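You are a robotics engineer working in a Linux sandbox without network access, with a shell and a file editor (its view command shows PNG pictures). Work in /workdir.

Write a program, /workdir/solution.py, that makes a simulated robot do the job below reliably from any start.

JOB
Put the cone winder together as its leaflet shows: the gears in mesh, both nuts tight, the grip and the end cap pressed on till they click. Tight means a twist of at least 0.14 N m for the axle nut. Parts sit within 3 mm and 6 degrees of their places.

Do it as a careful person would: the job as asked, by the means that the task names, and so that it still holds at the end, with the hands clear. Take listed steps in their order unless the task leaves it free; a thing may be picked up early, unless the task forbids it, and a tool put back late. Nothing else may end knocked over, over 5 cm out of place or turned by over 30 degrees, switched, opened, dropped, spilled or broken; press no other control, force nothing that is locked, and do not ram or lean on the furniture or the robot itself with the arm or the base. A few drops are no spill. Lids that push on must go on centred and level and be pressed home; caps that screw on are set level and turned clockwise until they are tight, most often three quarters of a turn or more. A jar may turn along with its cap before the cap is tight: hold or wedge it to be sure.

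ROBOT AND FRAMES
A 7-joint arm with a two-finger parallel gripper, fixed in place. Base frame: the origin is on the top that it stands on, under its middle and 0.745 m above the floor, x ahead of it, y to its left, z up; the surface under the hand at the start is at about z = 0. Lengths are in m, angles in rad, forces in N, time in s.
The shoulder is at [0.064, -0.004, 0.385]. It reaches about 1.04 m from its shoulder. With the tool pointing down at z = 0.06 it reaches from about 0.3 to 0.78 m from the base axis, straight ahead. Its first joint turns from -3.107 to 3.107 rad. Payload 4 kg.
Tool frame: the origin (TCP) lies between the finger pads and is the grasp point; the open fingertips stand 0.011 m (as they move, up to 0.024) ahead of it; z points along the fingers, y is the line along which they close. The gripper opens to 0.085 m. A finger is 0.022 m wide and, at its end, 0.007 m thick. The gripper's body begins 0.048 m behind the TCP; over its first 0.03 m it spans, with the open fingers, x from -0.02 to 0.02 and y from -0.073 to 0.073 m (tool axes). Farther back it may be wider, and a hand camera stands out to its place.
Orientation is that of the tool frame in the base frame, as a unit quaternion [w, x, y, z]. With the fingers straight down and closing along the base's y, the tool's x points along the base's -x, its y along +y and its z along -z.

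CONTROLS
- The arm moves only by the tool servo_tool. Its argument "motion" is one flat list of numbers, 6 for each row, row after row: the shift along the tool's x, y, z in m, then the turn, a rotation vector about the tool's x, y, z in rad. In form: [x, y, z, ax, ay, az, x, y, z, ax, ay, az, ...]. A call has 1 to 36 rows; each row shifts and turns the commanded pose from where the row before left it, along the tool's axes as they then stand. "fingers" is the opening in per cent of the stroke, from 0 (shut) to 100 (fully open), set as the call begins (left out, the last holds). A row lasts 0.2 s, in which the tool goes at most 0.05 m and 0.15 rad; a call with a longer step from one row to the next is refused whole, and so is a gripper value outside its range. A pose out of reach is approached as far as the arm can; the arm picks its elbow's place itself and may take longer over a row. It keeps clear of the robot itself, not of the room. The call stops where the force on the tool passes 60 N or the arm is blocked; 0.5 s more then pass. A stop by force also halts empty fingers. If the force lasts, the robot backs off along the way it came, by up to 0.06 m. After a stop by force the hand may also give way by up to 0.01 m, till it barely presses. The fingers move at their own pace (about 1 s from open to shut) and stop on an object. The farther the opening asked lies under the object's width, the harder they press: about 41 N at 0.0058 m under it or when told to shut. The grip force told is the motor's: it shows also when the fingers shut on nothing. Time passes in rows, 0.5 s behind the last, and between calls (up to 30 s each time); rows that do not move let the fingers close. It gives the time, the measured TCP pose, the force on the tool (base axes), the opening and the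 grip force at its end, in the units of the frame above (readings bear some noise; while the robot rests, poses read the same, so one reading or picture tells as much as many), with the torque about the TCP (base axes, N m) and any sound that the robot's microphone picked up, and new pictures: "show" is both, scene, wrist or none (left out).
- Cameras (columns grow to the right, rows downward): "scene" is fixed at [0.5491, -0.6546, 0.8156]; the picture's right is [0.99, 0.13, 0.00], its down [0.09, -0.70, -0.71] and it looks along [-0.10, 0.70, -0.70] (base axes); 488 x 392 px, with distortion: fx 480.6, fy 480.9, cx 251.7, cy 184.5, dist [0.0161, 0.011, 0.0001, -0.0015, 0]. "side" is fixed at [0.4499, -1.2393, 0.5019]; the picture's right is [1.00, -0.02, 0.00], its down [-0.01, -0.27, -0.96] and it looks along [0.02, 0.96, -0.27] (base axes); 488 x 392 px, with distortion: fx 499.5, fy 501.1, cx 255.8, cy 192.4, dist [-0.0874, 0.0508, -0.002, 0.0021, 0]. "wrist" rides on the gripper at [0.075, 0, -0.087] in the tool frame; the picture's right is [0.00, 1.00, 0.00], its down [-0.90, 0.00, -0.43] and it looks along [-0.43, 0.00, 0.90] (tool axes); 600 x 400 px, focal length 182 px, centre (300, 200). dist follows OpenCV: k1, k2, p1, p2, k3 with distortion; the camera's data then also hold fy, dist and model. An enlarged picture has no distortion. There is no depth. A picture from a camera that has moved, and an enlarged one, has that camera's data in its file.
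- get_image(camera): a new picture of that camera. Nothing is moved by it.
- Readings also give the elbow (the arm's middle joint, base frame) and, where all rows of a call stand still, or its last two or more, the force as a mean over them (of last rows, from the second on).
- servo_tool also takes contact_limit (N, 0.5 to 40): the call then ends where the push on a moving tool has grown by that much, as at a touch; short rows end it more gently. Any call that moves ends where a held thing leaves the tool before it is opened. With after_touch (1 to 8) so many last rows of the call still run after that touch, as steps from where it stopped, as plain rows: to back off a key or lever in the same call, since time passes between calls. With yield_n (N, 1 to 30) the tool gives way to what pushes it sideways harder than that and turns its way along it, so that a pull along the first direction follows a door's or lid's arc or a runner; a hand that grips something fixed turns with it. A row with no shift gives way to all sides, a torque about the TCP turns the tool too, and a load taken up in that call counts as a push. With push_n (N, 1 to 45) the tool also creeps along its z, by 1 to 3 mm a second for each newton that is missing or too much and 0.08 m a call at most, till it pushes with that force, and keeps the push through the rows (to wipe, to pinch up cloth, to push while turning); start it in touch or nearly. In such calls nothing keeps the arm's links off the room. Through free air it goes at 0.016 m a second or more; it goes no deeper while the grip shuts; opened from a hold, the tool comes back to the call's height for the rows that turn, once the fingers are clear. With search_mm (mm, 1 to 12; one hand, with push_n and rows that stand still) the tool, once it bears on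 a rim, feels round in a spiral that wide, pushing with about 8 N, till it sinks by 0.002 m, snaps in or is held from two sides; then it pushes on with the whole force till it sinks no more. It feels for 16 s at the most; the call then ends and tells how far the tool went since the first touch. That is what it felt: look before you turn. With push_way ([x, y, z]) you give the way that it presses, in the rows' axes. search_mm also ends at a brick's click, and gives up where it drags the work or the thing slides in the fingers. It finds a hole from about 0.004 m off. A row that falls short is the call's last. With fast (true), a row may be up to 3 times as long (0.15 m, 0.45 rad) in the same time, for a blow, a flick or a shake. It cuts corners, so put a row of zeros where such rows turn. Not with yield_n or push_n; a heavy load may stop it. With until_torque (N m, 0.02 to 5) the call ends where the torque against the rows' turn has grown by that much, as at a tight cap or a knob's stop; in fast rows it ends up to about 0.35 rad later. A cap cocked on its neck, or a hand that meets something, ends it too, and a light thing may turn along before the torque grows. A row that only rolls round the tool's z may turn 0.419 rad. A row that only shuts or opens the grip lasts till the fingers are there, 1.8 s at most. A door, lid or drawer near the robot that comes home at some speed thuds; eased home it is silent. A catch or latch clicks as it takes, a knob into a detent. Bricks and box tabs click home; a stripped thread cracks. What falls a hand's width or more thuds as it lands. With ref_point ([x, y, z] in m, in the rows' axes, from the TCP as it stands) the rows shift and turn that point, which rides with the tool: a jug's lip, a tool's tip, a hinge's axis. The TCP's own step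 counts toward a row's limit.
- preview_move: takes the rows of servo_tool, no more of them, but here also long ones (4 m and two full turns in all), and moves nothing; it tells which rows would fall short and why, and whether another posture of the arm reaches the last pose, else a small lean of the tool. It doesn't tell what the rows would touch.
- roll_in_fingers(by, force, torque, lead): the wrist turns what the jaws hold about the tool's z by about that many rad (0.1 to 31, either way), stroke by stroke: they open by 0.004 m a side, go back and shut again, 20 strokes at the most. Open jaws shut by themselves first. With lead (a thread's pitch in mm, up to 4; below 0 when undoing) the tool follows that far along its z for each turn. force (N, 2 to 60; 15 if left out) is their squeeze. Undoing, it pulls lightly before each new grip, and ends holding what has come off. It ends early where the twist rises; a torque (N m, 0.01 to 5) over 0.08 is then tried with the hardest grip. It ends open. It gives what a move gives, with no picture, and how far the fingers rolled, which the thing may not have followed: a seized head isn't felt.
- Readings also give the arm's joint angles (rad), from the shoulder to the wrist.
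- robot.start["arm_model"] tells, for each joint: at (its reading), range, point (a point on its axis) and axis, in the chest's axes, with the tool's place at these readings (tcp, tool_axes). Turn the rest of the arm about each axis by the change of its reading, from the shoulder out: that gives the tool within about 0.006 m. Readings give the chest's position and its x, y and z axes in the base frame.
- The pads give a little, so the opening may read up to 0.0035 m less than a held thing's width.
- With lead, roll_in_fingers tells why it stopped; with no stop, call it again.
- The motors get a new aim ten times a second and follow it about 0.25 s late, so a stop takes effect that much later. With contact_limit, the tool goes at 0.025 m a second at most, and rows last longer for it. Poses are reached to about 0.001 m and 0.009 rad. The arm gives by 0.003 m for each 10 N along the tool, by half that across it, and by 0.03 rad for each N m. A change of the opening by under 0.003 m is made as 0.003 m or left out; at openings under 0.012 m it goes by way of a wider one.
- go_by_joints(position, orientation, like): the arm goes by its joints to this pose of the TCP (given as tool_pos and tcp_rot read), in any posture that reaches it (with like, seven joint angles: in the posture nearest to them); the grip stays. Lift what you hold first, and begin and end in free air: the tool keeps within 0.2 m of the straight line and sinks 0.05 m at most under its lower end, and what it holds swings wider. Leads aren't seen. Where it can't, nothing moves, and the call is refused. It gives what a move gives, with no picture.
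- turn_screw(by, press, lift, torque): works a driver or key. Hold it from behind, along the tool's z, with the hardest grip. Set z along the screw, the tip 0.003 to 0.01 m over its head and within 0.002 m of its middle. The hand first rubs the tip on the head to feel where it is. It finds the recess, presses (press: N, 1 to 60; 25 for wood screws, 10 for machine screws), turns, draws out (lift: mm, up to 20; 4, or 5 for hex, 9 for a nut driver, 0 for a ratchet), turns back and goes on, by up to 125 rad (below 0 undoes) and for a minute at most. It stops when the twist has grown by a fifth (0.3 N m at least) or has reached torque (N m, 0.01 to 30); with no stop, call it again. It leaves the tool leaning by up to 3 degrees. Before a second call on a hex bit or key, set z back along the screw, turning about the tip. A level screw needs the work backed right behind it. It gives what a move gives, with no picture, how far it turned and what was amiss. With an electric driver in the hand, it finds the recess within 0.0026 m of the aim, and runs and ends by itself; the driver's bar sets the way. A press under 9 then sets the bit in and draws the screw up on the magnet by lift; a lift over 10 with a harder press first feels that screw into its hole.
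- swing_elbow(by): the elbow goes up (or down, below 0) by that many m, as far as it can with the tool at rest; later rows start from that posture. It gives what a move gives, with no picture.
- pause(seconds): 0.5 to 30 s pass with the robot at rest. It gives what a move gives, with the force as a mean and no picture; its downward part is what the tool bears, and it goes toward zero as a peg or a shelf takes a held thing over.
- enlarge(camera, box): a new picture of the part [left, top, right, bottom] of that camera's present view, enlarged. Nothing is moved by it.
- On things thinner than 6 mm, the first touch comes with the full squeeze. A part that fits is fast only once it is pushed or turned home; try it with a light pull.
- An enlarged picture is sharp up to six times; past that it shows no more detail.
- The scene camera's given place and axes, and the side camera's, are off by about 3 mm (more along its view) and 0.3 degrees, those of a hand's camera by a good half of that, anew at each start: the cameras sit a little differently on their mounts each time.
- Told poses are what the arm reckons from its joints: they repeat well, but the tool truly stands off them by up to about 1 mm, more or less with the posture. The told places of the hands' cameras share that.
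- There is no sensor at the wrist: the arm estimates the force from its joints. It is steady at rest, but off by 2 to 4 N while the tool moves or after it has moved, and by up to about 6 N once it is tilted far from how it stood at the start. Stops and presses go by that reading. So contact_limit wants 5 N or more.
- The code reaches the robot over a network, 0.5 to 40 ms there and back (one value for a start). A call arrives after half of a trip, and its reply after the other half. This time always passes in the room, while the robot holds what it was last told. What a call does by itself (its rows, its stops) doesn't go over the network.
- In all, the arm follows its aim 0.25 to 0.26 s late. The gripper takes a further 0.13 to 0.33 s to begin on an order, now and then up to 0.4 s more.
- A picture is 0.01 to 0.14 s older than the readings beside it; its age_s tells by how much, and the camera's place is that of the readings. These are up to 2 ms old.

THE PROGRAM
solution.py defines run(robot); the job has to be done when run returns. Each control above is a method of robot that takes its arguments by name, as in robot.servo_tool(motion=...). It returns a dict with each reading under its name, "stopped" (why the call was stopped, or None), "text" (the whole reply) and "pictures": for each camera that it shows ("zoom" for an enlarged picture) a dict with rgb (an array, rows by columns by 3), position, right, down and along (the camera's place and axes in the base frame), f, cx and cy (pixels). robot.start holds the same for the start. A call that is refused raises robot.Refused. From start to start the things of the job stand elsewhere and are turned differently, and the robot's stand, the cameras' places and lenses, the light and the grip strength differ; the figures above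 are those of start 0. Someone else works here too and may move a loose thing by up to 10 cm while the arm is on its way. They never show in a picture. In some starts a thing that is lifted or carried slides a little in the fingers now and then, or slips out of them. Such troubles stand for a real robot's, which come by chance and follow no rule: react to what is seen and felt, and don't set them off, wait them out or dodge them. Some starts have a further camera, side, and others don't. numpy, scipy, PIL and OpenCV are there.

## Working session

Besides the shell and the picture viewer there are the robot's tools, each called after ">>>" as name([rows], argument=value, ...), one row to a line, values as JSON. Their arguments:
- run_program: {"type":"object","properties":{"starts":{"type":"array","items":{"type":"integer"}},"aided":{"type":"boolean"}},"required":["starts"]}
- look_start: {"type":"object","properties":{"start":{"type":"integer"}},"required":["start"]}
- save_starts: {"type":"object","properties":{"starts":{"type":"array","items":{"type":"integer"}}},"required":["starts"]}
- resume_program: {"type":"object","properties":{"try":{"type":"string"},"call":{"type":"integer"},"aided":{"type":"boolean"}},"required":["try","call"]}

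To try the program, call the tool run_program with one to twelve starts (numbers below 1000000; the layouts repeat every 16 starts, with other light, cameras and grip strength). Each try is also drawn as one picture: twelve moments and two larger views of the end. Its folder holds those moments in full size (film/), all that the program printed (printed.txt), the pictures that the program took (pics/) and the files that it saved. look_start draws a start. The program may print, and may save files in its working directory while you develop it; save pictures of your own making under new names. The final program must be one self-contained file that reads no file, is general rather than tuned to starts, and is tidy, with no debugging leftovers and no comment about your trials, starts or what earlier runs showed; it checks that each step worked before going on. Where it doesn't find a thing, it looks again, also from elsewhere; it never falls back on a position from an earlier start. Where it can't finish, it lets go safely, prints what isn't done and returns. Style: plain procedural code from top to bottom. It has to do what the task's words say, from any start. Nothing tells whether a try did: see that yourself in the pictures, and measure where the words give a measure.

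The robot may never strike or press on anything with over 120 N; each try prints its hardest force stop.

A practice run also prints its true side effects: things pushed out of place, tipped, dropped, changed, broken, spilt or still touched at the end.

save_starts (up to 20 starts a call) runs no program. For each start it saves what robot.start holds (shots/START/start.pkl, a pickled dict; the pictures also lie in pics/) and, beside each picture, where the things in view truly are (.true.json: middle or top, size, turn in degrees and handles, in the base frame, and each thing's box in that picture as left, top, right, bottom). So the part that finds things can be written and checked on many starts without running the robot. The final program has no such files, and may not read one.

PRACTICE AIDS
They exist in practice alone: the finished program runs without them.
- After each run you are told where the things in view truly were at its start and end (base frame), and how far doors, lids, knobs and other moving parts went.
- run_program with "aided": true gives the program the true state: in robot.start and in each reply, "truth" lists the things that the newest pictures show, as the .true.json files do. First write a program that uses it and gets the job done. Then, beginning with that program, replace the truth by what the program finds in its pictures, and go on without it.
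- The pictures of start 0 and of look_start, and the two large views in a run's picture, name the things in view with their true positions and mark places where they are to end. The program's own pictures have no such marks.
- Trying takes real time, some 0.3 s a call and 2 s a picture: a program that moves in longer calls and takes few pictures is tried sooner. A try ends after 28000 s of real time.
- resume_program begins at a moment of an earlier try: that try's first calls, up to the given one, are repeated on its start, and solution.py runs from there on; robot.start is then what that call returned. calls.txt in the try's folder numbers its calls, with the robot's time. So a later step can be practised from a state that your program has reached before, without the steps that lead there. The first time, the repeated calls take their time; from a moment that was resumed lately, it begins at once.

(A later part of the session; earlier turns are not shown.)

```bash
cd /workdir; cat src/70_find.py src/80_handle.py
```

```text
# ---------------------------------------------------------------- finding the parts

LOOKOUTS = [(-0.22, -0.2), (0, -0.2), (0.22, -0.2), (0.22, 0.1), (0, 0.05), (-0.22, 0.1)]
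CELL, UNSEEN, BARE, CLUTTER = 0.005, 0, 1, 2


def tints(rgb):
    """Red over green, blue over green and brightness, as logarithms."""
    red, green, blue = np.moveaxis(np.log(rgb.astype(np.float32) + 8), -1, 0)
    return np.stack([red - green, blue - green, (red + green + blue) / 3], -1)


def table_tint(picture):
    """The colour of the table round the board."""
    points = ground(now.board[:3, 3], 0.25, 0.005)
    x, y, _ = np.abs(apply(inv(now.board), points)).transpose(2, 0, 1)
    beside = in_view(picture, points) & (x < 0.2) & (y > 0.07) & (y < 0.14)
    return np.median(sample(tints(picture.rgb), pixels(picture, points))[beside], 0)


def scale_of(picture):
    """Pixels to the metre at the table."""
    return picture.f * -picture.T[2, 2] / picture.T[2, 3]


def against_table(picture):
    """The picture's tints less those of the table around each pixel."""
    tint = tints(cv2.GaussianBlur(picture.rgb, (0, 0), 0.8)) - now.table
    grey = np.float32(norm(tint[..., :2], axis=-1) < 0.07) + 1e-4
    blur = 0.02 * scale_of(picture)
    tint[..., 2] -= (cv2.GaussianBlur(tint[..., 2] * grey, (0, 0), blur)
                     / cv2.GaussianBlur(grey, (0, 0), blur))
    return tint


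def likeness(kind, tint):
    """How much each pixel looks like a kind of part, from 0 to 1."""
    hue, brightness = kind.tint[:2], kind.tint[2]
    depth = norm(hue)
    if depth < 0.1:
        plain = np.exp(-0.5 * (norm(tint[..., :2] - hue, axis=-1) / 0.08) ** 2)
        return plain * np.clip(2 * tint[..., 2] / brightness - 0.4, 0, 1)
    along, across = tint[..., :2] @ hue / depth, tint[..., :2] @ (-hue[1], hue[0]) / depth
    return np.exp(-0.5 * ((np.log(np.maximum(along / depth, 0.01)) / 0.5) ** 2
                          + (across / (0.03 + 0.15 * depth)) ** 2
                          + ((tint[..., 2] - brightness) / 0.6) ** 2))


def silhouette(model, T, picture):
    mask = np.zeros(picture.rgb.shape[:2], np.uint8)
    for quad in np.round(np.clip(pixels(picture, apply(T, model.quads)), -9e3, 9e3)).astype(np.int32):
        cv2.fillConvexPoly(mask, quad, 1)
    return mask > 0


def cast(picture, uv, height):
    """The points at a height that pixels look at."""
    rays = np.concatenate([(uv - picture.centre) / picture.f, 1 + 0 * uv[..., :1]], -1) @ picture.T[:3, :3].T
    return picture.T[:3, 3] + rays * (height - picture.T[2, 3]) / np.minimum(rays[..., 2:], -1e-3)


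def best_of(model, poses, picture, search, covers=()):
    """Of several poses, the one whose outline matches best, shifted level to its match."""
    score, shift, T = max(((*best_shift(picture, outline(model, T, picture, covers), search), T)
                           for T in poses), key=lambda found: found[0])
    middle = apply(T, model.points.mean(0))
    return pose(cast(picture, pixels(picture, middle) + shift, middle[2]) - middle) @ T, score


def spins(kind, T):
    """A pose turned about the part's axis in steps, over one repeat of its outline."""
    if not kind.repeats:
        return [T]
    steps = 18 if kind is GUIDE else 8
    return [spun(T, a * 2 * PI / kind.repeats) for a in np.arange(steps) / steps - 0.5]


def covers_of(parts):
    return [(part.kind.model, part.T) for part in parts]


def known_pixels(picture, parts):
    """Where the picture shows the fingers, the board, the leaflet or one of these parts."""
    rows, columns = np.indices(picture.rgb.shape[:2])
    known = ~in_view(picture, cast(picture, np.stack([columns, rows], -1), 0))
    for model, T in [(SLAB_MODEL, now.board), (LEAFLET_MODEL, now.leaflet), *covers_of(parts)]:
        known |= silhouette(model, T, picture)
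    return known


def grown(mask, by):
    return cv2.dilate(np.uint8(mask), np.ones((2 * int(by) + 1,) * 2)) > 0


def sightings(kind, picture, tint, usable):
    """Where a picture shows parts of one kind standing on the table, each with a merit near 1 or more."""
    alike, found = np.float32(likeness(kind, tint) * usable), []
    size = scale_of(picture) * max(kind.radius, 0.2 * kind.height)
    blobs = cv2.GaussianBlur(alike, (0, 0), 0.5 * size) - cv2.GaussianBlur(alike, (0, 0), 1.5 * size)
    for _ in range(8 if kind is COLLAR else 4):
        row, column = np.unravel_index(np.argmax(blobs), blobs.shape)
        if blobs[row, column] < 0.08:
            break
        cv2.circle(blobs, (int(column), int(row)), int(2 * size), 0, -1)
        place = cast(picture, np.array([column, row]), 0.5 * kind.height) * (1, 1, 0)
        T, score = best_of(kind.model, spins(kind, level(place)), picture, 2 * int(0.4 * size + 2))
        if score < 0.4 * kind.shows:
            continue
        spread = [0.005, 0.005, 0, 0, 0, 0.1 * (kind.repeats > 0)]
        T, score, _ = fit(kind.model, T, [picture], spread, reaches=(3, 2.5))
        if in_view(picture, apply(T, kind.skin)).mean() < 0.8:
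            continue
        shape = silhouette(kind.model, T, picture)
        rim = grown(shape, 0.004 * scale_of(picture)) & ~shape
        merit = score / kind.shows + 0.6 * (alike[shape].mean() - alike[rim].mean())
        if merit > 0.92 and usable[shape].mean() > 0.5:
            found.append(SimpleNamespace(kind=kind, T=T, merit=merit, fitted=False))
    return sorted(found, key=lambda part: -part.merit)


def is_gone(part, picture, usable):
    """Whether the picture has a clear view of a part's place, and the part isn't there."""
    kind = part.kind
    if not in_view(picture, apply(part.T, kind.skin)).all():
        return False
    if usable[silhouette(kind.model, part.T, picture)].mean() < 0.8:
        return False
    score = best_shift(picture, outline(kind.model, part.T, picture), 0.002 * scale_of(picture), 1)[0]
    return score < 0.55 * kind.shows


def take_stock(picture):
    """Brings the list of loose parts and the map of the table up to date with a picture."""
    tint = against_table(picture)
    settled = [part for part in now.parts if part.fitted or part is now.held]
    loose = [part for part in now.parts if not part.fitted and part is not now.held]
    usable = ~known_pixels(picture, settled)
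    for kind in KINDS:
        before = [part for part in loose if part.kind is kind]
        for part in sightings(kind, picture, tint, usable):
            if all(apart(part.T, other.T) > kind.radius for other in settled):
                settled.append(part)
        settled += [part for part in before if not is_gone(part, picture, usable)
                    and all(apart(part.T, other.T) > kind.radius for other in settled)]
        for part in settled:
            if part.kind is kind:
                usable &= ~silhouette(kind.model, part.T, picture)
    now.parts = settled

    seen = in_view(picture, now.ground)
    uv = np.round(pixels(picture, now.ground[seen])).astype(int)
    bare = norm(cv2.blur(tint, (3, 3))[..., :2], axis=-1) < 0.1
    state = np.where(bare, BARE, CLUTTER)[uv[:, 1], uv[:, 0]]
    covered = grown(~usable, 0.006 * scale_of(picture))[uv[:, 1], uv[:, 0]]
    now.map[seen] = np.where(covered, np.where(now.map[seen] == BARE, BARE, UNSEEN), state)


def survey():
    """Looks over the table round the board, for the leaflet and the loose parts."""
    now.headroom, pictures = OVER_LEAFLETS, []
    for x, y in LOOKOUTS:
        point = apply(now.board, (x, y, 0))
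        look_down(point)
        pictures.append(snap(point, 0.42))
    now.table = table_tint(pictures[-2])
    now.leaflet = fit(LEAFLET_MODEL, now.board @ pose((0, 0.148, 0)), pictures[-3:],
                      [0.02, 0.02, 0, 0, 0, 0.05], search=20, reaches=(6, 4, 3))[0]
    now.ground = ground(now.board[:3, 3], 0.5, CELL)
    now.map = np.full(now.ground.shape[:2], UNSEEN)
    now.fixtures = [(now.board, BOARD_SKIN), (now.leaflet, LEAFLET_SKIN)]
    for picture in pictures:
        take_stock(picture)
    now.headroom = OVER_PARTS


def loose_parts(kind):
    return [part for part in now.parts if part.kind is kind and not part.fitted]


def find(kind, near):
    """The likeliest loose part of a kind. If none is known, it is looked for from more and more
    places, beginning `near` a point."""
    grid = [apply(now.board, (x, y, 0)) for x in (-0.32, -0.11, 0.11, 0.32) for y in (-0.34, -0.16, 0.02)]
    grid += [apply(now.board, (x, 0.2, 0)) for x in (-0.32, 0.32)]
    grid = [near, *sorted(grid, key=lambda point: norm(point - near))]
    for point, turn in [(point, turn) for turn in (0.0, 1.2) for point in grid]:
        if loose_parts(kind):
            return max(loose_parts(kind), key=lambda part: part.merit)
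        now.headroom = OVER_LEAFLETS
        if look_down(point, turn=turn):
            take_stock(snap(point, 0.36))
        now.headroom = OVER_PARTS
    raise RuntimeError(f"the {kind.name} was not found")


def free_spot(kind):
    """A bare place on the table, well in reach, with room for a part and the fingers."""
    distance = norm((now.ground - SHOULDER)[..., :2], axis=-1)
    room = cv2.distanceTransform(np.uint8(now.map == BARE), cv2.DIST_L2, 5) * CELL
    room = np.minimum(room, obstacles().query(now.ground + (0, 0, 0.01))[0]) - kind.radius
    merit = (np.minimum(room, 0.06) - 0.15 * norm(now.ground - now.board[:3, 3], axis=-1)
             - np.maximum(0, np.abs(distance - 0.46) - 0.1))
    return now.ground[np.unravel_index(np.argmax(merit), merit.shape)]


# ---------------------------------------------------------------- picking up and setting down

OPEN_BY = 0.014
TILTS = (0, -0.25, 0.25, -0.4, 0.4, -0.55, 0.55, -0.7, 0.7, 0.85, 1.0)
ALL_ROUND = np.radians(np.arange(0, 360, 6))


def grasp_pose(kind, T, yaw, tilt):
    """The hand's pose for holding a standing part. A tilted hand takes a low part near the
    lower corner of its pads."""
    corner = np.clip(0.02 * tilt, -0.006, 0.006) * (kind.height - kind.reach < 0.012)
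    height = kind.reach + (0.011 - abs(corner)) * abs(np.sin(tilt)) * (kind.reach < 0.016)
    return hand_pose(raised(T, height)[:3, 3], yaw, tilt) @ pose((corner, 0, -fingertip(kind.width)))


def grasp_yaws(kind, T, tilt):
    """The fingers close on flats of the crank gear's hub, beside its pin, and beside the guide's eye."""
    if kind is CRANK:
        return yaw_of(T) + np.radians([-36, 0, 36, 144, 180, 216])
    if kind is GUIDE:
        return yaw_of(T) + np.radians([90, 270] if abs(tilt) < 0.5 else [0, 90, 180, 270])
    return ALL_ROUND


def over(G, kind):
    """The hand's pose above G from where it looks before it goes down."""
    return raised(G, max(0.15 - G[2, 3], kind.height - kind.reach + 0.03))


def ranked(hands, part, worth=lambda G: 0.0):
    """Those of the hand's poses that it can reach and has room in, the best first."""
    tree, body, found = obstacles(but=part), hand_skin(part.kind.width + OPEN_BY), []
    clutter = now.ground[now.map == CLUTTER]
    clutter = cKDTree(np.concatenate([np.zeros((1, 3)), *(clutter + (0, 0, z) for z in (0.01, 0.03, 0.05))]))
    for G in hands:
        if roughly_in_reach(G) and roughly_in_reach(raised(G, max(0, 0.19 - G[2, 3]))):
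            points = apply(G, body)
            room = clearance(tree, points, 0.02)
            if room > 0.0025 and points[:, 2].min() > 0.001:
                joints = rough_posture(G)
                near_base, stretched = max(0.0, joints[3] - 2.1), max(0.0, 0.75 - joints[3])
                merit = (50 * room + 500 * min(room, 0.006) + 60 * clearance(clutter, points, 0.02)
                         - (0.15 + 3 * near_base) * abs(joints[6]) - 4 * (near_base + stretched))
                found.append((merit + worth(G), G))
    return [G for _, G in sorted(found, key=lambda choice: -choice[0])]


def grasps(part, seats):
    """The ways to take a loose part, the best first: straight down, and so that it can be seated."""
    kind, T = part.kind, part.T
    hands = [grasp_pose(kind, T, yaw, tilt) for tilt in TILTS
             for yaw in grasp_yaws(kind, T, tilt)]
    tree, body = obstacles(but=part), hand_skin(kind.width + OPEN_BY)

    def worth(G):
        tilt = PI - lean_of(G)
        if tilt > 0.1:
            return -2 - 3 * tilt
        if len(seats) > 2:
            return 0.0
        return max(200 * clearance(tree, apply(H, body), 0.008) if roughly_in_reach(H) else -1.0
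                   for H in (seat @ inv(T) @ G for seat in seats))

    return ranked(hands, part, worth)


def go_over(hands, kind):
    """Goes above the first of the hand's poses that the arm can get down to, and returns it."""
    tried = []
    for G in hands:
        if len(tried) < 6 and all(norm(turn_of(G @ inv(other))) > 0.14 for other in tried):
            tried.append(G)
            if travel(over(G, kind)) and would_reach(G):
                return G
    return None


def measure_part(part):
    """Measures a loose part closely, with all around it. False if it isn't where it was."""
    kind, place = part.kind, part.T
    take_stock(snap(place[:3, 3], 0.26))
    there = [other for other in loose_parts(kind) if apart(other.T, place) < 0.012]
    now.parts = [other for other in now.parts if not any(other is same for same in there)]
    if not there:
        return False
    picture = snap(apply(there[0].T, (0, 0, kind.height / 2)), max(2 * kind.radius, 0.6 * kind.height) + 0.03)
    spread = [0.003, 0.003, 0, 0, 0, 0.1 * (kind.repeats > 0)]
    T = best_of(kind.model, spins(kind, there[0].T), picture, 16)[0]
    part.T, score, _ = fit(kind.model, T, [picture], spread)
    if kind is CRANK:
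        part.T = by_crank_pin(part.T, picture)
    if kind is COLLAR and fit(NUT.model, T, [picture], spread)[1] > score:
        part.kind = NUT  # a nut that shines looks white
    if score > 0.5 * kind.shows:
        now.parts.append(part)
    return score > 0.5 * kind.shows and part.kind is kind


def by_crank_pin(T, picture):
    """Turns the crank gear's pose by whole teeth till its pin is where the picture shows it."""
    return max((spun(T, tooth * PI / 16) for tooth in range(32)),
               key=lambda U: best_shift(picture, outline(PIN_ON_CRANK_MODEL, U, picture), 2, 1, 1.2)[0])


def holds():
    return now.reading["gripper_force"] > 1.5


def still_held():
    """Whether the part is still in the fingers. One that has slipped out has to be found again."""
    part = now.held
    if holds():
        part.T = tool() @ now.grasp
        return True
    now.parts = [other for other in now.parts if other is not part]
    now.held = None
    return False


def pick_up(part, seats):
    """Takes a loose part off the table. True if it is in the fingers."""
    kind = part.kind
    set_fingers(kind.width + OPEN_BY)
    hands = grasps(part, seats)
    if not (hands and travel(over(hands[0], kind)) or look_down(part.T[:3, 3])):
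        return False
    if not measure_part(part):
        return False
    G = go_over(grasps(part, seats), kind)
    if G is None:
        return False
    if move(raised(G, kind.height - kind.reach + 0.012)) and (feel_to(G, 10) or feel_to(G, 6)):
        set_fingers(kind.width - kind.squeeze)
        if holds() and abs(now.reading["finger_gap"] - kind.width) < 0.004:
            now.held, now.grasp = part, inv(tool()) @ part.T
            now.grasp[1, 3] = 0
            measure_held(0)
            move(raised(now.aim, 0.05), 0.015)
            return still_held()
        set_fingers(kind.width + OPEN_BY)
    move(over(G, kind))
    return False


def measure_held(slide=0.003):
    """Measures how the part sits in the fingers, in which it may have slid so far.
    False if it is no longer there."""
    if not still_held():
        return False
    part, kind = now.held, now.held.kind
    picture = snap(apply(part.T, (0, 0, 0.4 * kind.height)), max(2 * kind.radius, 0.6 * kind.height) + 0.025)
    pads = tool() @ pose((0, 0, fingertip(kind.width) - 0.005))
    T = best_of(kind.model, spins(kind, part.T), picture, 10)[0] if kind.repeats > 2 else part.T
    spread = [0.0002 if slide else 0.001, 0.001, slide, 0.003, 0.02, 0.03 * (kind.repeats > 0)]
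    part.T, part.score, _ = fit(kind.model, T, [picture], spread, search=12, frame=pads)
    now.grasp = inv(tool()) @ part.T
    return True


def let_go():
    """Opens the fingers and takes them up, clear of the part."""
    part, now.held = now.held, None
    part.T = tool() @ now.grasp
    set_fingers(part.kind.width + OPEN_BY - 0.002)
    move(over(now.aim, part.kind))


def set_down():
    """Stands the held part on a free spot of the table. True if it was let go there."""
    part = now.held
    for _ in range(3):
        spot = free_spot(part.kind)
        hands = [level(spot, yaw) @ inv(now.grasp) for yaw in ALL_ROUND]
        G = go_over(ranked(hands, part), part.kind)
        if not measure_held():
            return False
        take_stock(snap(spot, 0.26))
        if G is not None and obstacles().query(spot)[0] > part.kind.radius + 0.015:
            G = level(spot, yaw_of(G @ now.grasp)) @ inv(now.grasp)
            move(raised(G, 0.015))
            feel_to(raised(G, -0.002), 6)
            if not still_held():
                return False
            let_go()
            part.T = level(part.T[:3, 3] * (1, 1, 0), yaw_of(part.T))
            return True
    return False
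```

```bash
cd /workdir; cat src/85_fit.py src/90_run.py dev/full.py build.py st.py l.sh; cat solution.py
```

```text
# ---------------------------------------------------------------- fitting parts to their pins

def near_covers(point, but=None):
    return covers_of(part for part in now.parts if part is not but and norm(part.T[:3, 3] - point) < 0.15)


def on_board(at, height, yaw=0.0):
    return now.board @ level(np.r_[at, height] * MM, yaw)


def pin_shift(base, top):
    """How far the top of a pin stands from where it is thought to be. The pin is one of the
    board's, or on the fitted part `base`."""
    model, T = (BOARD_MODEL, now.board) if base is None else (base.kind.model, base.T)
    if base and base.kind is CRANK:
        model = PIN_ON_CRANK_MODEL
    picture = snap(top - (0, 0, 0.008), 0.06)
    seen, score, _ = fit(model, T, [picture], [0.001, 0.001, 0.0002], near_covers(top, base), search=8)
    return pose((seen - T)[:3, 3] * (score > 0.3))


def stand_back(G):
    """A pose behind G from which the camera sees past the held part, as low as is clear."""
    kind, tree = now.held.kind, obstacles()
    body = np.r_[hand_skin(kind.width), apply(now.grasp, kind.skin)]
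    way = [G @ pose((-back, 0, 0)) for back in np.linspace(0, kind.radius + 0.02, 5)]
    swept = np.concatenate([apply(U, body) for U in way])
    clear = (lift for lift in np.arange(0, 0.1, 0.01) if clearance(tree, swept + (0, 0, lift), 0.008) >= 0.008)
    return raised(way[-1], next(clear, 0.1))


def find_mesh(seat):
    """While a gear's teeth stand on its neighbour's, lifts it, turns it a little and tries again."""
    for step in (1, -1, 2, -2, 3, -3, 4, -4, 0):
        if not (now.held and still_held() and 0.002 < (now.held.T - seat)[2, 3] < 0.0135):
            return
        move(raised(now.aim, (seat - now.held.T)[2, 3] + 0.015), 0.005)
        G = spun(seat, step * 2 * PI / now.held.kind.repeats / 9) @ inv(now.grasp)
        move(raised(G, 0.015))
        feel_to(G, 6)


def lower_on(seats, top, base, short=0.002):
    """Carries the held part to a pin whose top is `top` high, and lowers it to one of its seats
    or till it bears on something. Returns how far above its seat it stands; None if it is lost."""
    part, kind = now.held, now.held.kind
    hands = ranked([seat @ inv(now.grasp) for seat in seats], part)
    if not hands:
        raise RuntimeError(f"there is no room for the hand to fit the {kind.name}")
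    seat = hands[0] @ now.grasp
    clear = top - seat[2, 3]
    back = stand_back(raised(hands[0], clear + 0.012))
    if not travel(raised(back, max(0.0, OVER_PARTS - (back @ now.grasp)[2, 3]))) or not still_held():
        return None
    take_stock(snap(seat[:3, 3], 0.26))
    move(stand_back(raised(hands[0], clear + 0.012)))
    seat = pin_shift(base, raised(seat, clear)[:3, 3]) @ seat
    if not measure_held():
        return None
    G = seat @ inv(now.grasp)
    move(raised(G, now.aim[2, 3] - G[2, 3]))
    move(raised(G, clear + 0.003), 0.015)
    feel_to(G)
    if still_held() and (part.T - seat)[2, 3] > (0.0135 if kind.repeats > 2 else short):
        servo([now.aim] * 2, push_n=10, search_mm=3)
    if kind is IDLER or kind is SPINDLE:
        find_mesh(seat)
    return (part.T - seat)[2, 3] if now.held and still_held() else None


def lift_off(top):
    """Draws the held part up off its pin."""
    move(raised(now.aim, max(0.0, top + 0.012 - now.held.T[2, 3])), 0.01)


def press_till_click(part):
    """Presses on top of a part with the shut fingertips, harder and harder."""
    set_fingers(0)
    G = hand_pose(raised(part.seat, part.kind.height)[:3, 3], yaw_of(now.aim) + PI) @ pose((0, 0, -fingertip(0)))
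    move(raised(G, 0.012), 0.015)
    feel_to(raised(G, -0.002), 6)
    for depth in np.arange(0.003, 0.0125, 0.0015):
        if now.clicked or now.reading["wrist_force"][2] > 34:
            break
        move(raised(G, -depth))
    move(raised(G, 0.05), 0.015)
    set_fingers(part.kind.width + OPEN_BY)
    return now.clicked


def tighten_nut():
    """Runs the held nut down its thread. True when it bears the full twist."""
    for _ in range(6):
        now.reading = now.robot.roll_in_fingers(by=25, force=15, torque=0.25, lead=1)
        now.aim = tool()
        if "torque asked for" in (now.reading["stopped"] or ""):
            return True
    return False


def measure_fitted(part, seat):
    """Measures a part on its pin. True if it sits within a millimetre or two of its seat."""
    kind = part.kind
    picture = snap(apply(seat, (0, 0, 0.4 * kind.height)), max(2 * kind.radius, 0.6 * kind.height) + 0.025)
    covers = [(BOARD_MODEL, now.board), *near_covers(seat[:3, 3], part)]
    T = best_of(kind.model, spins(kind, level(seat[:3, 3], yaw_of(part.T))), picture, 30 if kind is GRIP else 6, covers)[0]
    T = T if kind is GRIP else level(seat[:3, 3], yaw_of(T))
    T, score, _ = fit(kind.model, T, [picture], [0.0005, 0.0005, 0.003, 0, 0, 0.05 * (kind.repeats > 0)],
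                      covers, search=10)
    part.T = by_crank_pin(T, picture) if kind is CRANK else T
    part.score = score
    return score > 0.5 * kind.shows and norm((T - seat)[:3, 3]) < 0.0045


def look_at_fitted(part):
    kind, seat = part.kind, level(part.seat[:3, 3], yaw_of(part.T))
    hands = [hand_pose(seat[:3, 3] * (1, 1, 0) + (0, 0, max(0.16, seat[2, 3] + kind.height + 0.05)), yaw)
             for yaw in ALL_ROUND]
    travel(min(hands, key=lambda G: abs(wrap(yaw_of(G) + PI - bearing_of(G[:3, 3])))))
    return measure_fitted(part, seat)


def meshing(neighbour, kind, at):
    """The seats of a gear in which its teeth fall between those of its neighbour."""
    turn = (PI - neighbour.kind.repeats * yaw_of(inv(now.board) @ neighbour.T)) / kind.repeats + PI
    return [on_board(at, 28, turn + tooth * 2 * PI / kind.repeats) for tooth in range(kind.repeats)]


def round_seats(T):
    return [spun(T, yaw) for yaw in ALL_ROUND]


def install(kind, seats, top, base=None):
    """Fits one part: fetches it, lowers it on its pin, makes it fast and checks it."""
    near = now.board[:3, 3]
    for _ in range(12):
        if not now.held:
            part = find(kind, near)
            near = part.T[:3, 3]
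            if not pick_up(part, seats):
                near = tool()[:3, 3] * (1, 1, 0)
                continue
            if PI - lean_of(now.aim) > 0.1:
                set_down()
                near = tool()[:3, 3] * (1, 1, 0)
                continue
        part = now.held
        short = 0.0085 if kind is NUT else 0.005 if kind is GRIP or kind is CAP else 0.002
        now.clicked = False
        left = lower_on(seats, top * MM, base, short)
        if left is None:
            near = tool()[:3, 3] * (1, 1, 0)
            continue
        if left > short:
            lift_off(top * MM)
            continue
        fast = tighten_nut() if kind is NUT else True
        part.seat = seats[0]
        let_go()
        part.fitted = True
        if kind is GRIP or kind is CAP:
            fast = press_till_click(part)
        if measure_fitted(part, part.seat) and fast:
            return part
        raise RuntimeError(f"the {kind.name} does not sit right")
    raise RuntimeError(f"the {kind.name} could not be fitted")


# ---------------------------------------------------------------- the job

def assemble():
    now.board = find_board()
    survey()
    for axle, top in ((AXLE_1, 64.3), (AXLE_2, 64.3), (AXLE_3, 66.8)):
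        install(COLLAR, round_seats(on_board(axle, 18)), top)
    crank = install(CRANK, [on_board(AXLE_1, 28)], 64.3)
    idler = install(IDLER, meshing(crank, IDLER, AXLE_2), 64.3)
    for axle in (AXLE_1, AXLE_2):
        install(NUT, round_seats(on_board(axle, 52.5)), 64.3)
    look_at_fitted(crank)
    install(GRIP, round_seats(crank.T @ pose(np.r_[CRANK_PIN, 12] * MM)), 64, crank)
    look_at_fitted(idler)
    spindle = install(SPINDLE, meshing(idler, SPINDLE, AXLE_3), 66.8)
    install(ROLLER, round_seats(on_board(ROLLER_PIN, 18)), 51.7)
    install(CAP, round_seats(on_board(ROLLER_PIN, 43.7)), 51.7)
    install(GUIDE, [on_board(DOWELS, 18, yaw) for yaw in (0, PI)], 30.5)
    install(CONE, round_seats(on_board(AXLE_3, 47.7)), 127.2, spindle)


def run(robot):
    now.robot, now.reading = robot, robot.start
    now.aim, now.held, now.parts, now.fixtures, now.clicked = tool(), None, [], [], False
    now.mount = inv(tool()) @ picture_from(robot.start["pictures"]["wrist"]).T
    try:
        assemble()
        print("The cone winder is put together.")
    except (RuntimeError, robot.Refused) as trouble:
        print(f"Not done: {trouble}.")
    move(raised(now.aim, max(0.0, 0.25 - now.aim[2, 3])))
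from wrap import *
import lib,functools,traceback
def f3(v,k=1e3,n=1): return np.round(np.asarray(v)*k,n).tolist()
def brief(v):
    if isinstance(v,SimpleNamespace): return getattr(v,'name',None) or (v.kind.name if hasattr(v,'kind') else 'pic')
    if isinstance(v,np.ndarray) and v.shape==(4,4): return f"T{f3(v[:3,3])} yaw {np.degrees(yaw_of(v)):.1f} lean {np.degrees(lean_of(v)):.1f}"
    if isinstance(v,np.ndarray): return f3(v)
    if isinstance(v,list): return f"[{len(v)}]"
    if isinstance(v,(float,np.floating)): return round(float(v),4)
    return v
def true_of(part):
    c=[t for t in (now.robot.truth or []) if NAMES.get(t['name']) is part.kind]
    if not c: return ''
    m=apply(part.T,(0,0,part.kind.height/2)); t=min(c,key=lambda t:norm(t['centre']-m))
    return f"TRUE-d {f3(t['centre']-m)} yaw {t['yaw']} tilt {t['tilt']}"
last=[None]
def traced(name,after=None):
    fn=getattr(lib,name)
    def w(*a,**k):
        b=(now.grasp.copy() if now.held else None,now.held)
        r=fn(*a,**k)
        log('##',now.robot.n,round(now.reading['clock']),name,*[brief(v) for v in a],'->',brief(r),*(after(a,r,b) if after else ()))
        return r
    setattr(lib,name,w)
_snap=lib.snap
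def snap(*a): last[0]=_snap(*a); return last[0]
lib.snap=snap
def shown(part):
    n=dump(draw(last[0],[(part.kind.model,part.T,())])); p=SimpleNamespace(**vars(last[0])); p.slopes={}
    pickle.dump((part.kind.name,part.T,p,now.held is part,part.fitted,now.board),open(f'dbg_{n:03d}.pkl','wb')); return 'dbg',n
def a_held(a,r,b):
    if not r: return ()
    p=now.held; return 'score',round(p.score,2),'grasp',f3(now.grasp[:3,3]),'d',f3((now.grasp-b[0])[:3,3]),f3(turn_of(now.grasp@inv(b[0])),57.3),true_of(p),*shown(p)
def a_still(a,r,b):
    return ()
_sh=lib.still_held
def still_held():
    p=now.held; r=_sh()
    if not r:
        log('## LOST',now.robot.n,p.kind.name,brief(tool()),'board',f3(apply(inv(now.board),tool()[:3,3]))); print('LOST',now.robot.n,p.kind.name,f3(tool()[2,3]))
        if now.robot.truth: now.robot.get_image(camera='scene'); log('## true',[(f3(apply(inv(now.board),t['centre'])),t['tilt'],t['foot_top_z']) for t in now.robot.truth if NAMES.get(t['name']) is p.kind])
    return r
lib.still_held=still_held
traced('find_board'); traced('survey',lambda a,r,b:[p.kind.name[:4] for p in now.parts]); traced('find'); traced('go_over'); traced('pick_up'); traced('set_down'); traced('pin_shift'); traced('lower_on'); traced('tighten_nut'); traced('press_till_click')
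traced('measure_part',lambda a,r,b:(brief(a[0].T),true_of(a[0]),*shown(a[0])))
traced('measure_held',a_held)
traced('measure_fitted',lambda a,r,b:('score',round(a[0].score,2),f3((a[0].T-a[1])[:3,3]),round(np.degrees(yaw_of(inv(now.board)@a[0].T)),1),true_of(a[0]),*shown(a[0])))
def run(robot):
    t=time.time()
    try: lib.run(Logged(robot))
    except Exception: print(traceback.format_exc()[-900:])
    print('calls',now.robot.n,'sim',now.reading['clock'],'real',round(time.time()-t))
"""python3 build.py final | dev NAME : builds /workdir/dev/lib.py from src and writes solution.py"""
import glob,sys,re
s=''.join(open(f).read() for f in sorted(glob.glob('/workdir/src/*.py')))
s=s.rstrip('\n')+'\n'
open('/workdir/dev/lib.py','w').write(s)
if len(sys.argv)>1 and sys.argv[1]=='final': open('/workdir/solution.py','w').write(s)
elif len(sys.argv)>2: open('/workdir/solution.py','w').write(f"import sys; sys.path.insert(0,'/workdir/dev')\nfrom {sys.argv[2]} import run\n")
import sys,glob,re
for f in sorted(glob.glob(f'runs/{sys.argv[1]}*/log.txt')):
    L=open(f).read().split('\n'); out=[]; kind=''
    for l in L:
        if l.startswith('## '):
            w=l.split()
            m=re.search(r'find (.*) \[',l)
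            if m and w[3]=='find': kind=m.group(1)[:6]
            if 'LOST' in l or l.startswith('## true'): out.append(l[3:150])
            elif '-> False' in l or ('-> None' in l and 'survey' not in l and 'find_mesh' not in l): out.append(f'{w[1]}:{w[3]}({kind})=F')
            m=re.search(r'measure_held -> True score (\S+).* d \[(.*?)\] \[(.*?)\]',l)
            if m:
                d=eval(m.group(2)); r=eval(m.group(3))
                if max(map(abs,d))>1.6 or max(map(abs,r[:2]))>2.5 or abs(r[2])>4 or float(m.group(1))<.4: out.append(f'{w[1]}:held({kind}) {m.group(1)} {d} {r}')
            m=re.search(r'lower_on.* (\S+) -> (-?[\d.]+)$',l)
            if m and (float(m.group(2))>float(m.group(1)) or float(m.group(2))<-.002): out.append(f'{w[1]}:left({kind}) {m.group(2)}')
        elif 'search_mm' in l: out.append(f'{l.split()[0]}:search({kind})')
        elif 'REFUSED' in l: out.append(l[:120])
        elif 'stopped' in l and 'contact_limit' not in l and 'roll_in' not in l: out.append(l.split()[0]+':'+l[l.index('stopped'):][:90])
    print(f.split('/')[1],'; '.join(out[:int(sys.argv[2]) if len(sys.argv)>2 else 14]))
d=$(ls -d runs/$1*/ | tail -1); [ -n "$2" ] && d=$(ls -d runs/$1*_start$2/ | tail -1); grep '^##' $d/log.txt | cut -c4-${3:-210}
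import sys; sys.path.insert(0,'/workdir/dev')
from full import run
```

```bash
cd /workdir; python3 build.py dev full; cat dev/wrap.py; ls runs | tail -12
```

```text
import numpy as np, pickle, time, cv2, lib
from lib import *
from PIL import Image
NAMES={'white spacer collar':COLLAR,'large crank gear':CRANK,'dark idler gear':IDLER,'geared spindle':SPINDLE,'empty green card cone':CONE,'yarn guide':GUIDE,'blue tension roller':ROLLER,'axle nut':NUT,'red crank grip':GRIP,'black end cap':CAP}
def log(*a):
    with open('log.txt','a') as f: print(*a,file=f)
class Logged:
    def __init__(s,robot): s.r=robot; s.start=robot.start; s.Refused=robot.Refused; s.n=0; s.truth=robot.start.get('truth'); s.all=list(s.truth or [])
    def __getattr__(s,name):
        def call(**kw):
            show={k:(v if k not in('motion','position','orientation','like','box') else len(v)//6 if k=='motion' else '') for k,v in kw.items() if k not in('position','orientation','like','box')}
            try: r=getattr(s.r,name)(**kw)
            except s.Refused as e: log('REFUSED',name,show,e); raise
            s.n+=1
            if r.get('truth') is not None: s.truth=r['truth']
            skip=('chest','elbow','joints','tcp_rot','mean force','moment')
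            log(s.n,name,show,'' if name in('enlarge','get_image') else ' | '.join(l for l in r['text'].split('\n') if not l.startswith(skip)).replace('wrist_force','F').replace('finger_','').replace('gripper_force','grip').replace('joint angles','q').replace('tool_pos','p').replace('clock','t'))
            return r
        return call
def draw(pic,items,k=1):
    im=cv2.resize(pic.rgb,None,fx=k,fy=k,interpolation=cv2.INTER_CUBIC)
    for model,T,covers in items:
        for u in outline(model,T,pic,covers).uv: cv2.circle(im,tuple(int(round(v)) for v in ((u+.5)*k-.5)*8),5,(255,0,255),-1,cv2.LINE_AA,3)
    return im
count=[0]
def dump(im):
    count[0]+=1; Image.fromarray(im).save(f"dbg_{count[0]:03d}.jpg",quality=90); return count[0]
026_start0
026_start14
026_start5
026_start9
027_start1
027_start11
027_start2
027_start3
027_start4
027_start6
027_start7
027_start8
```

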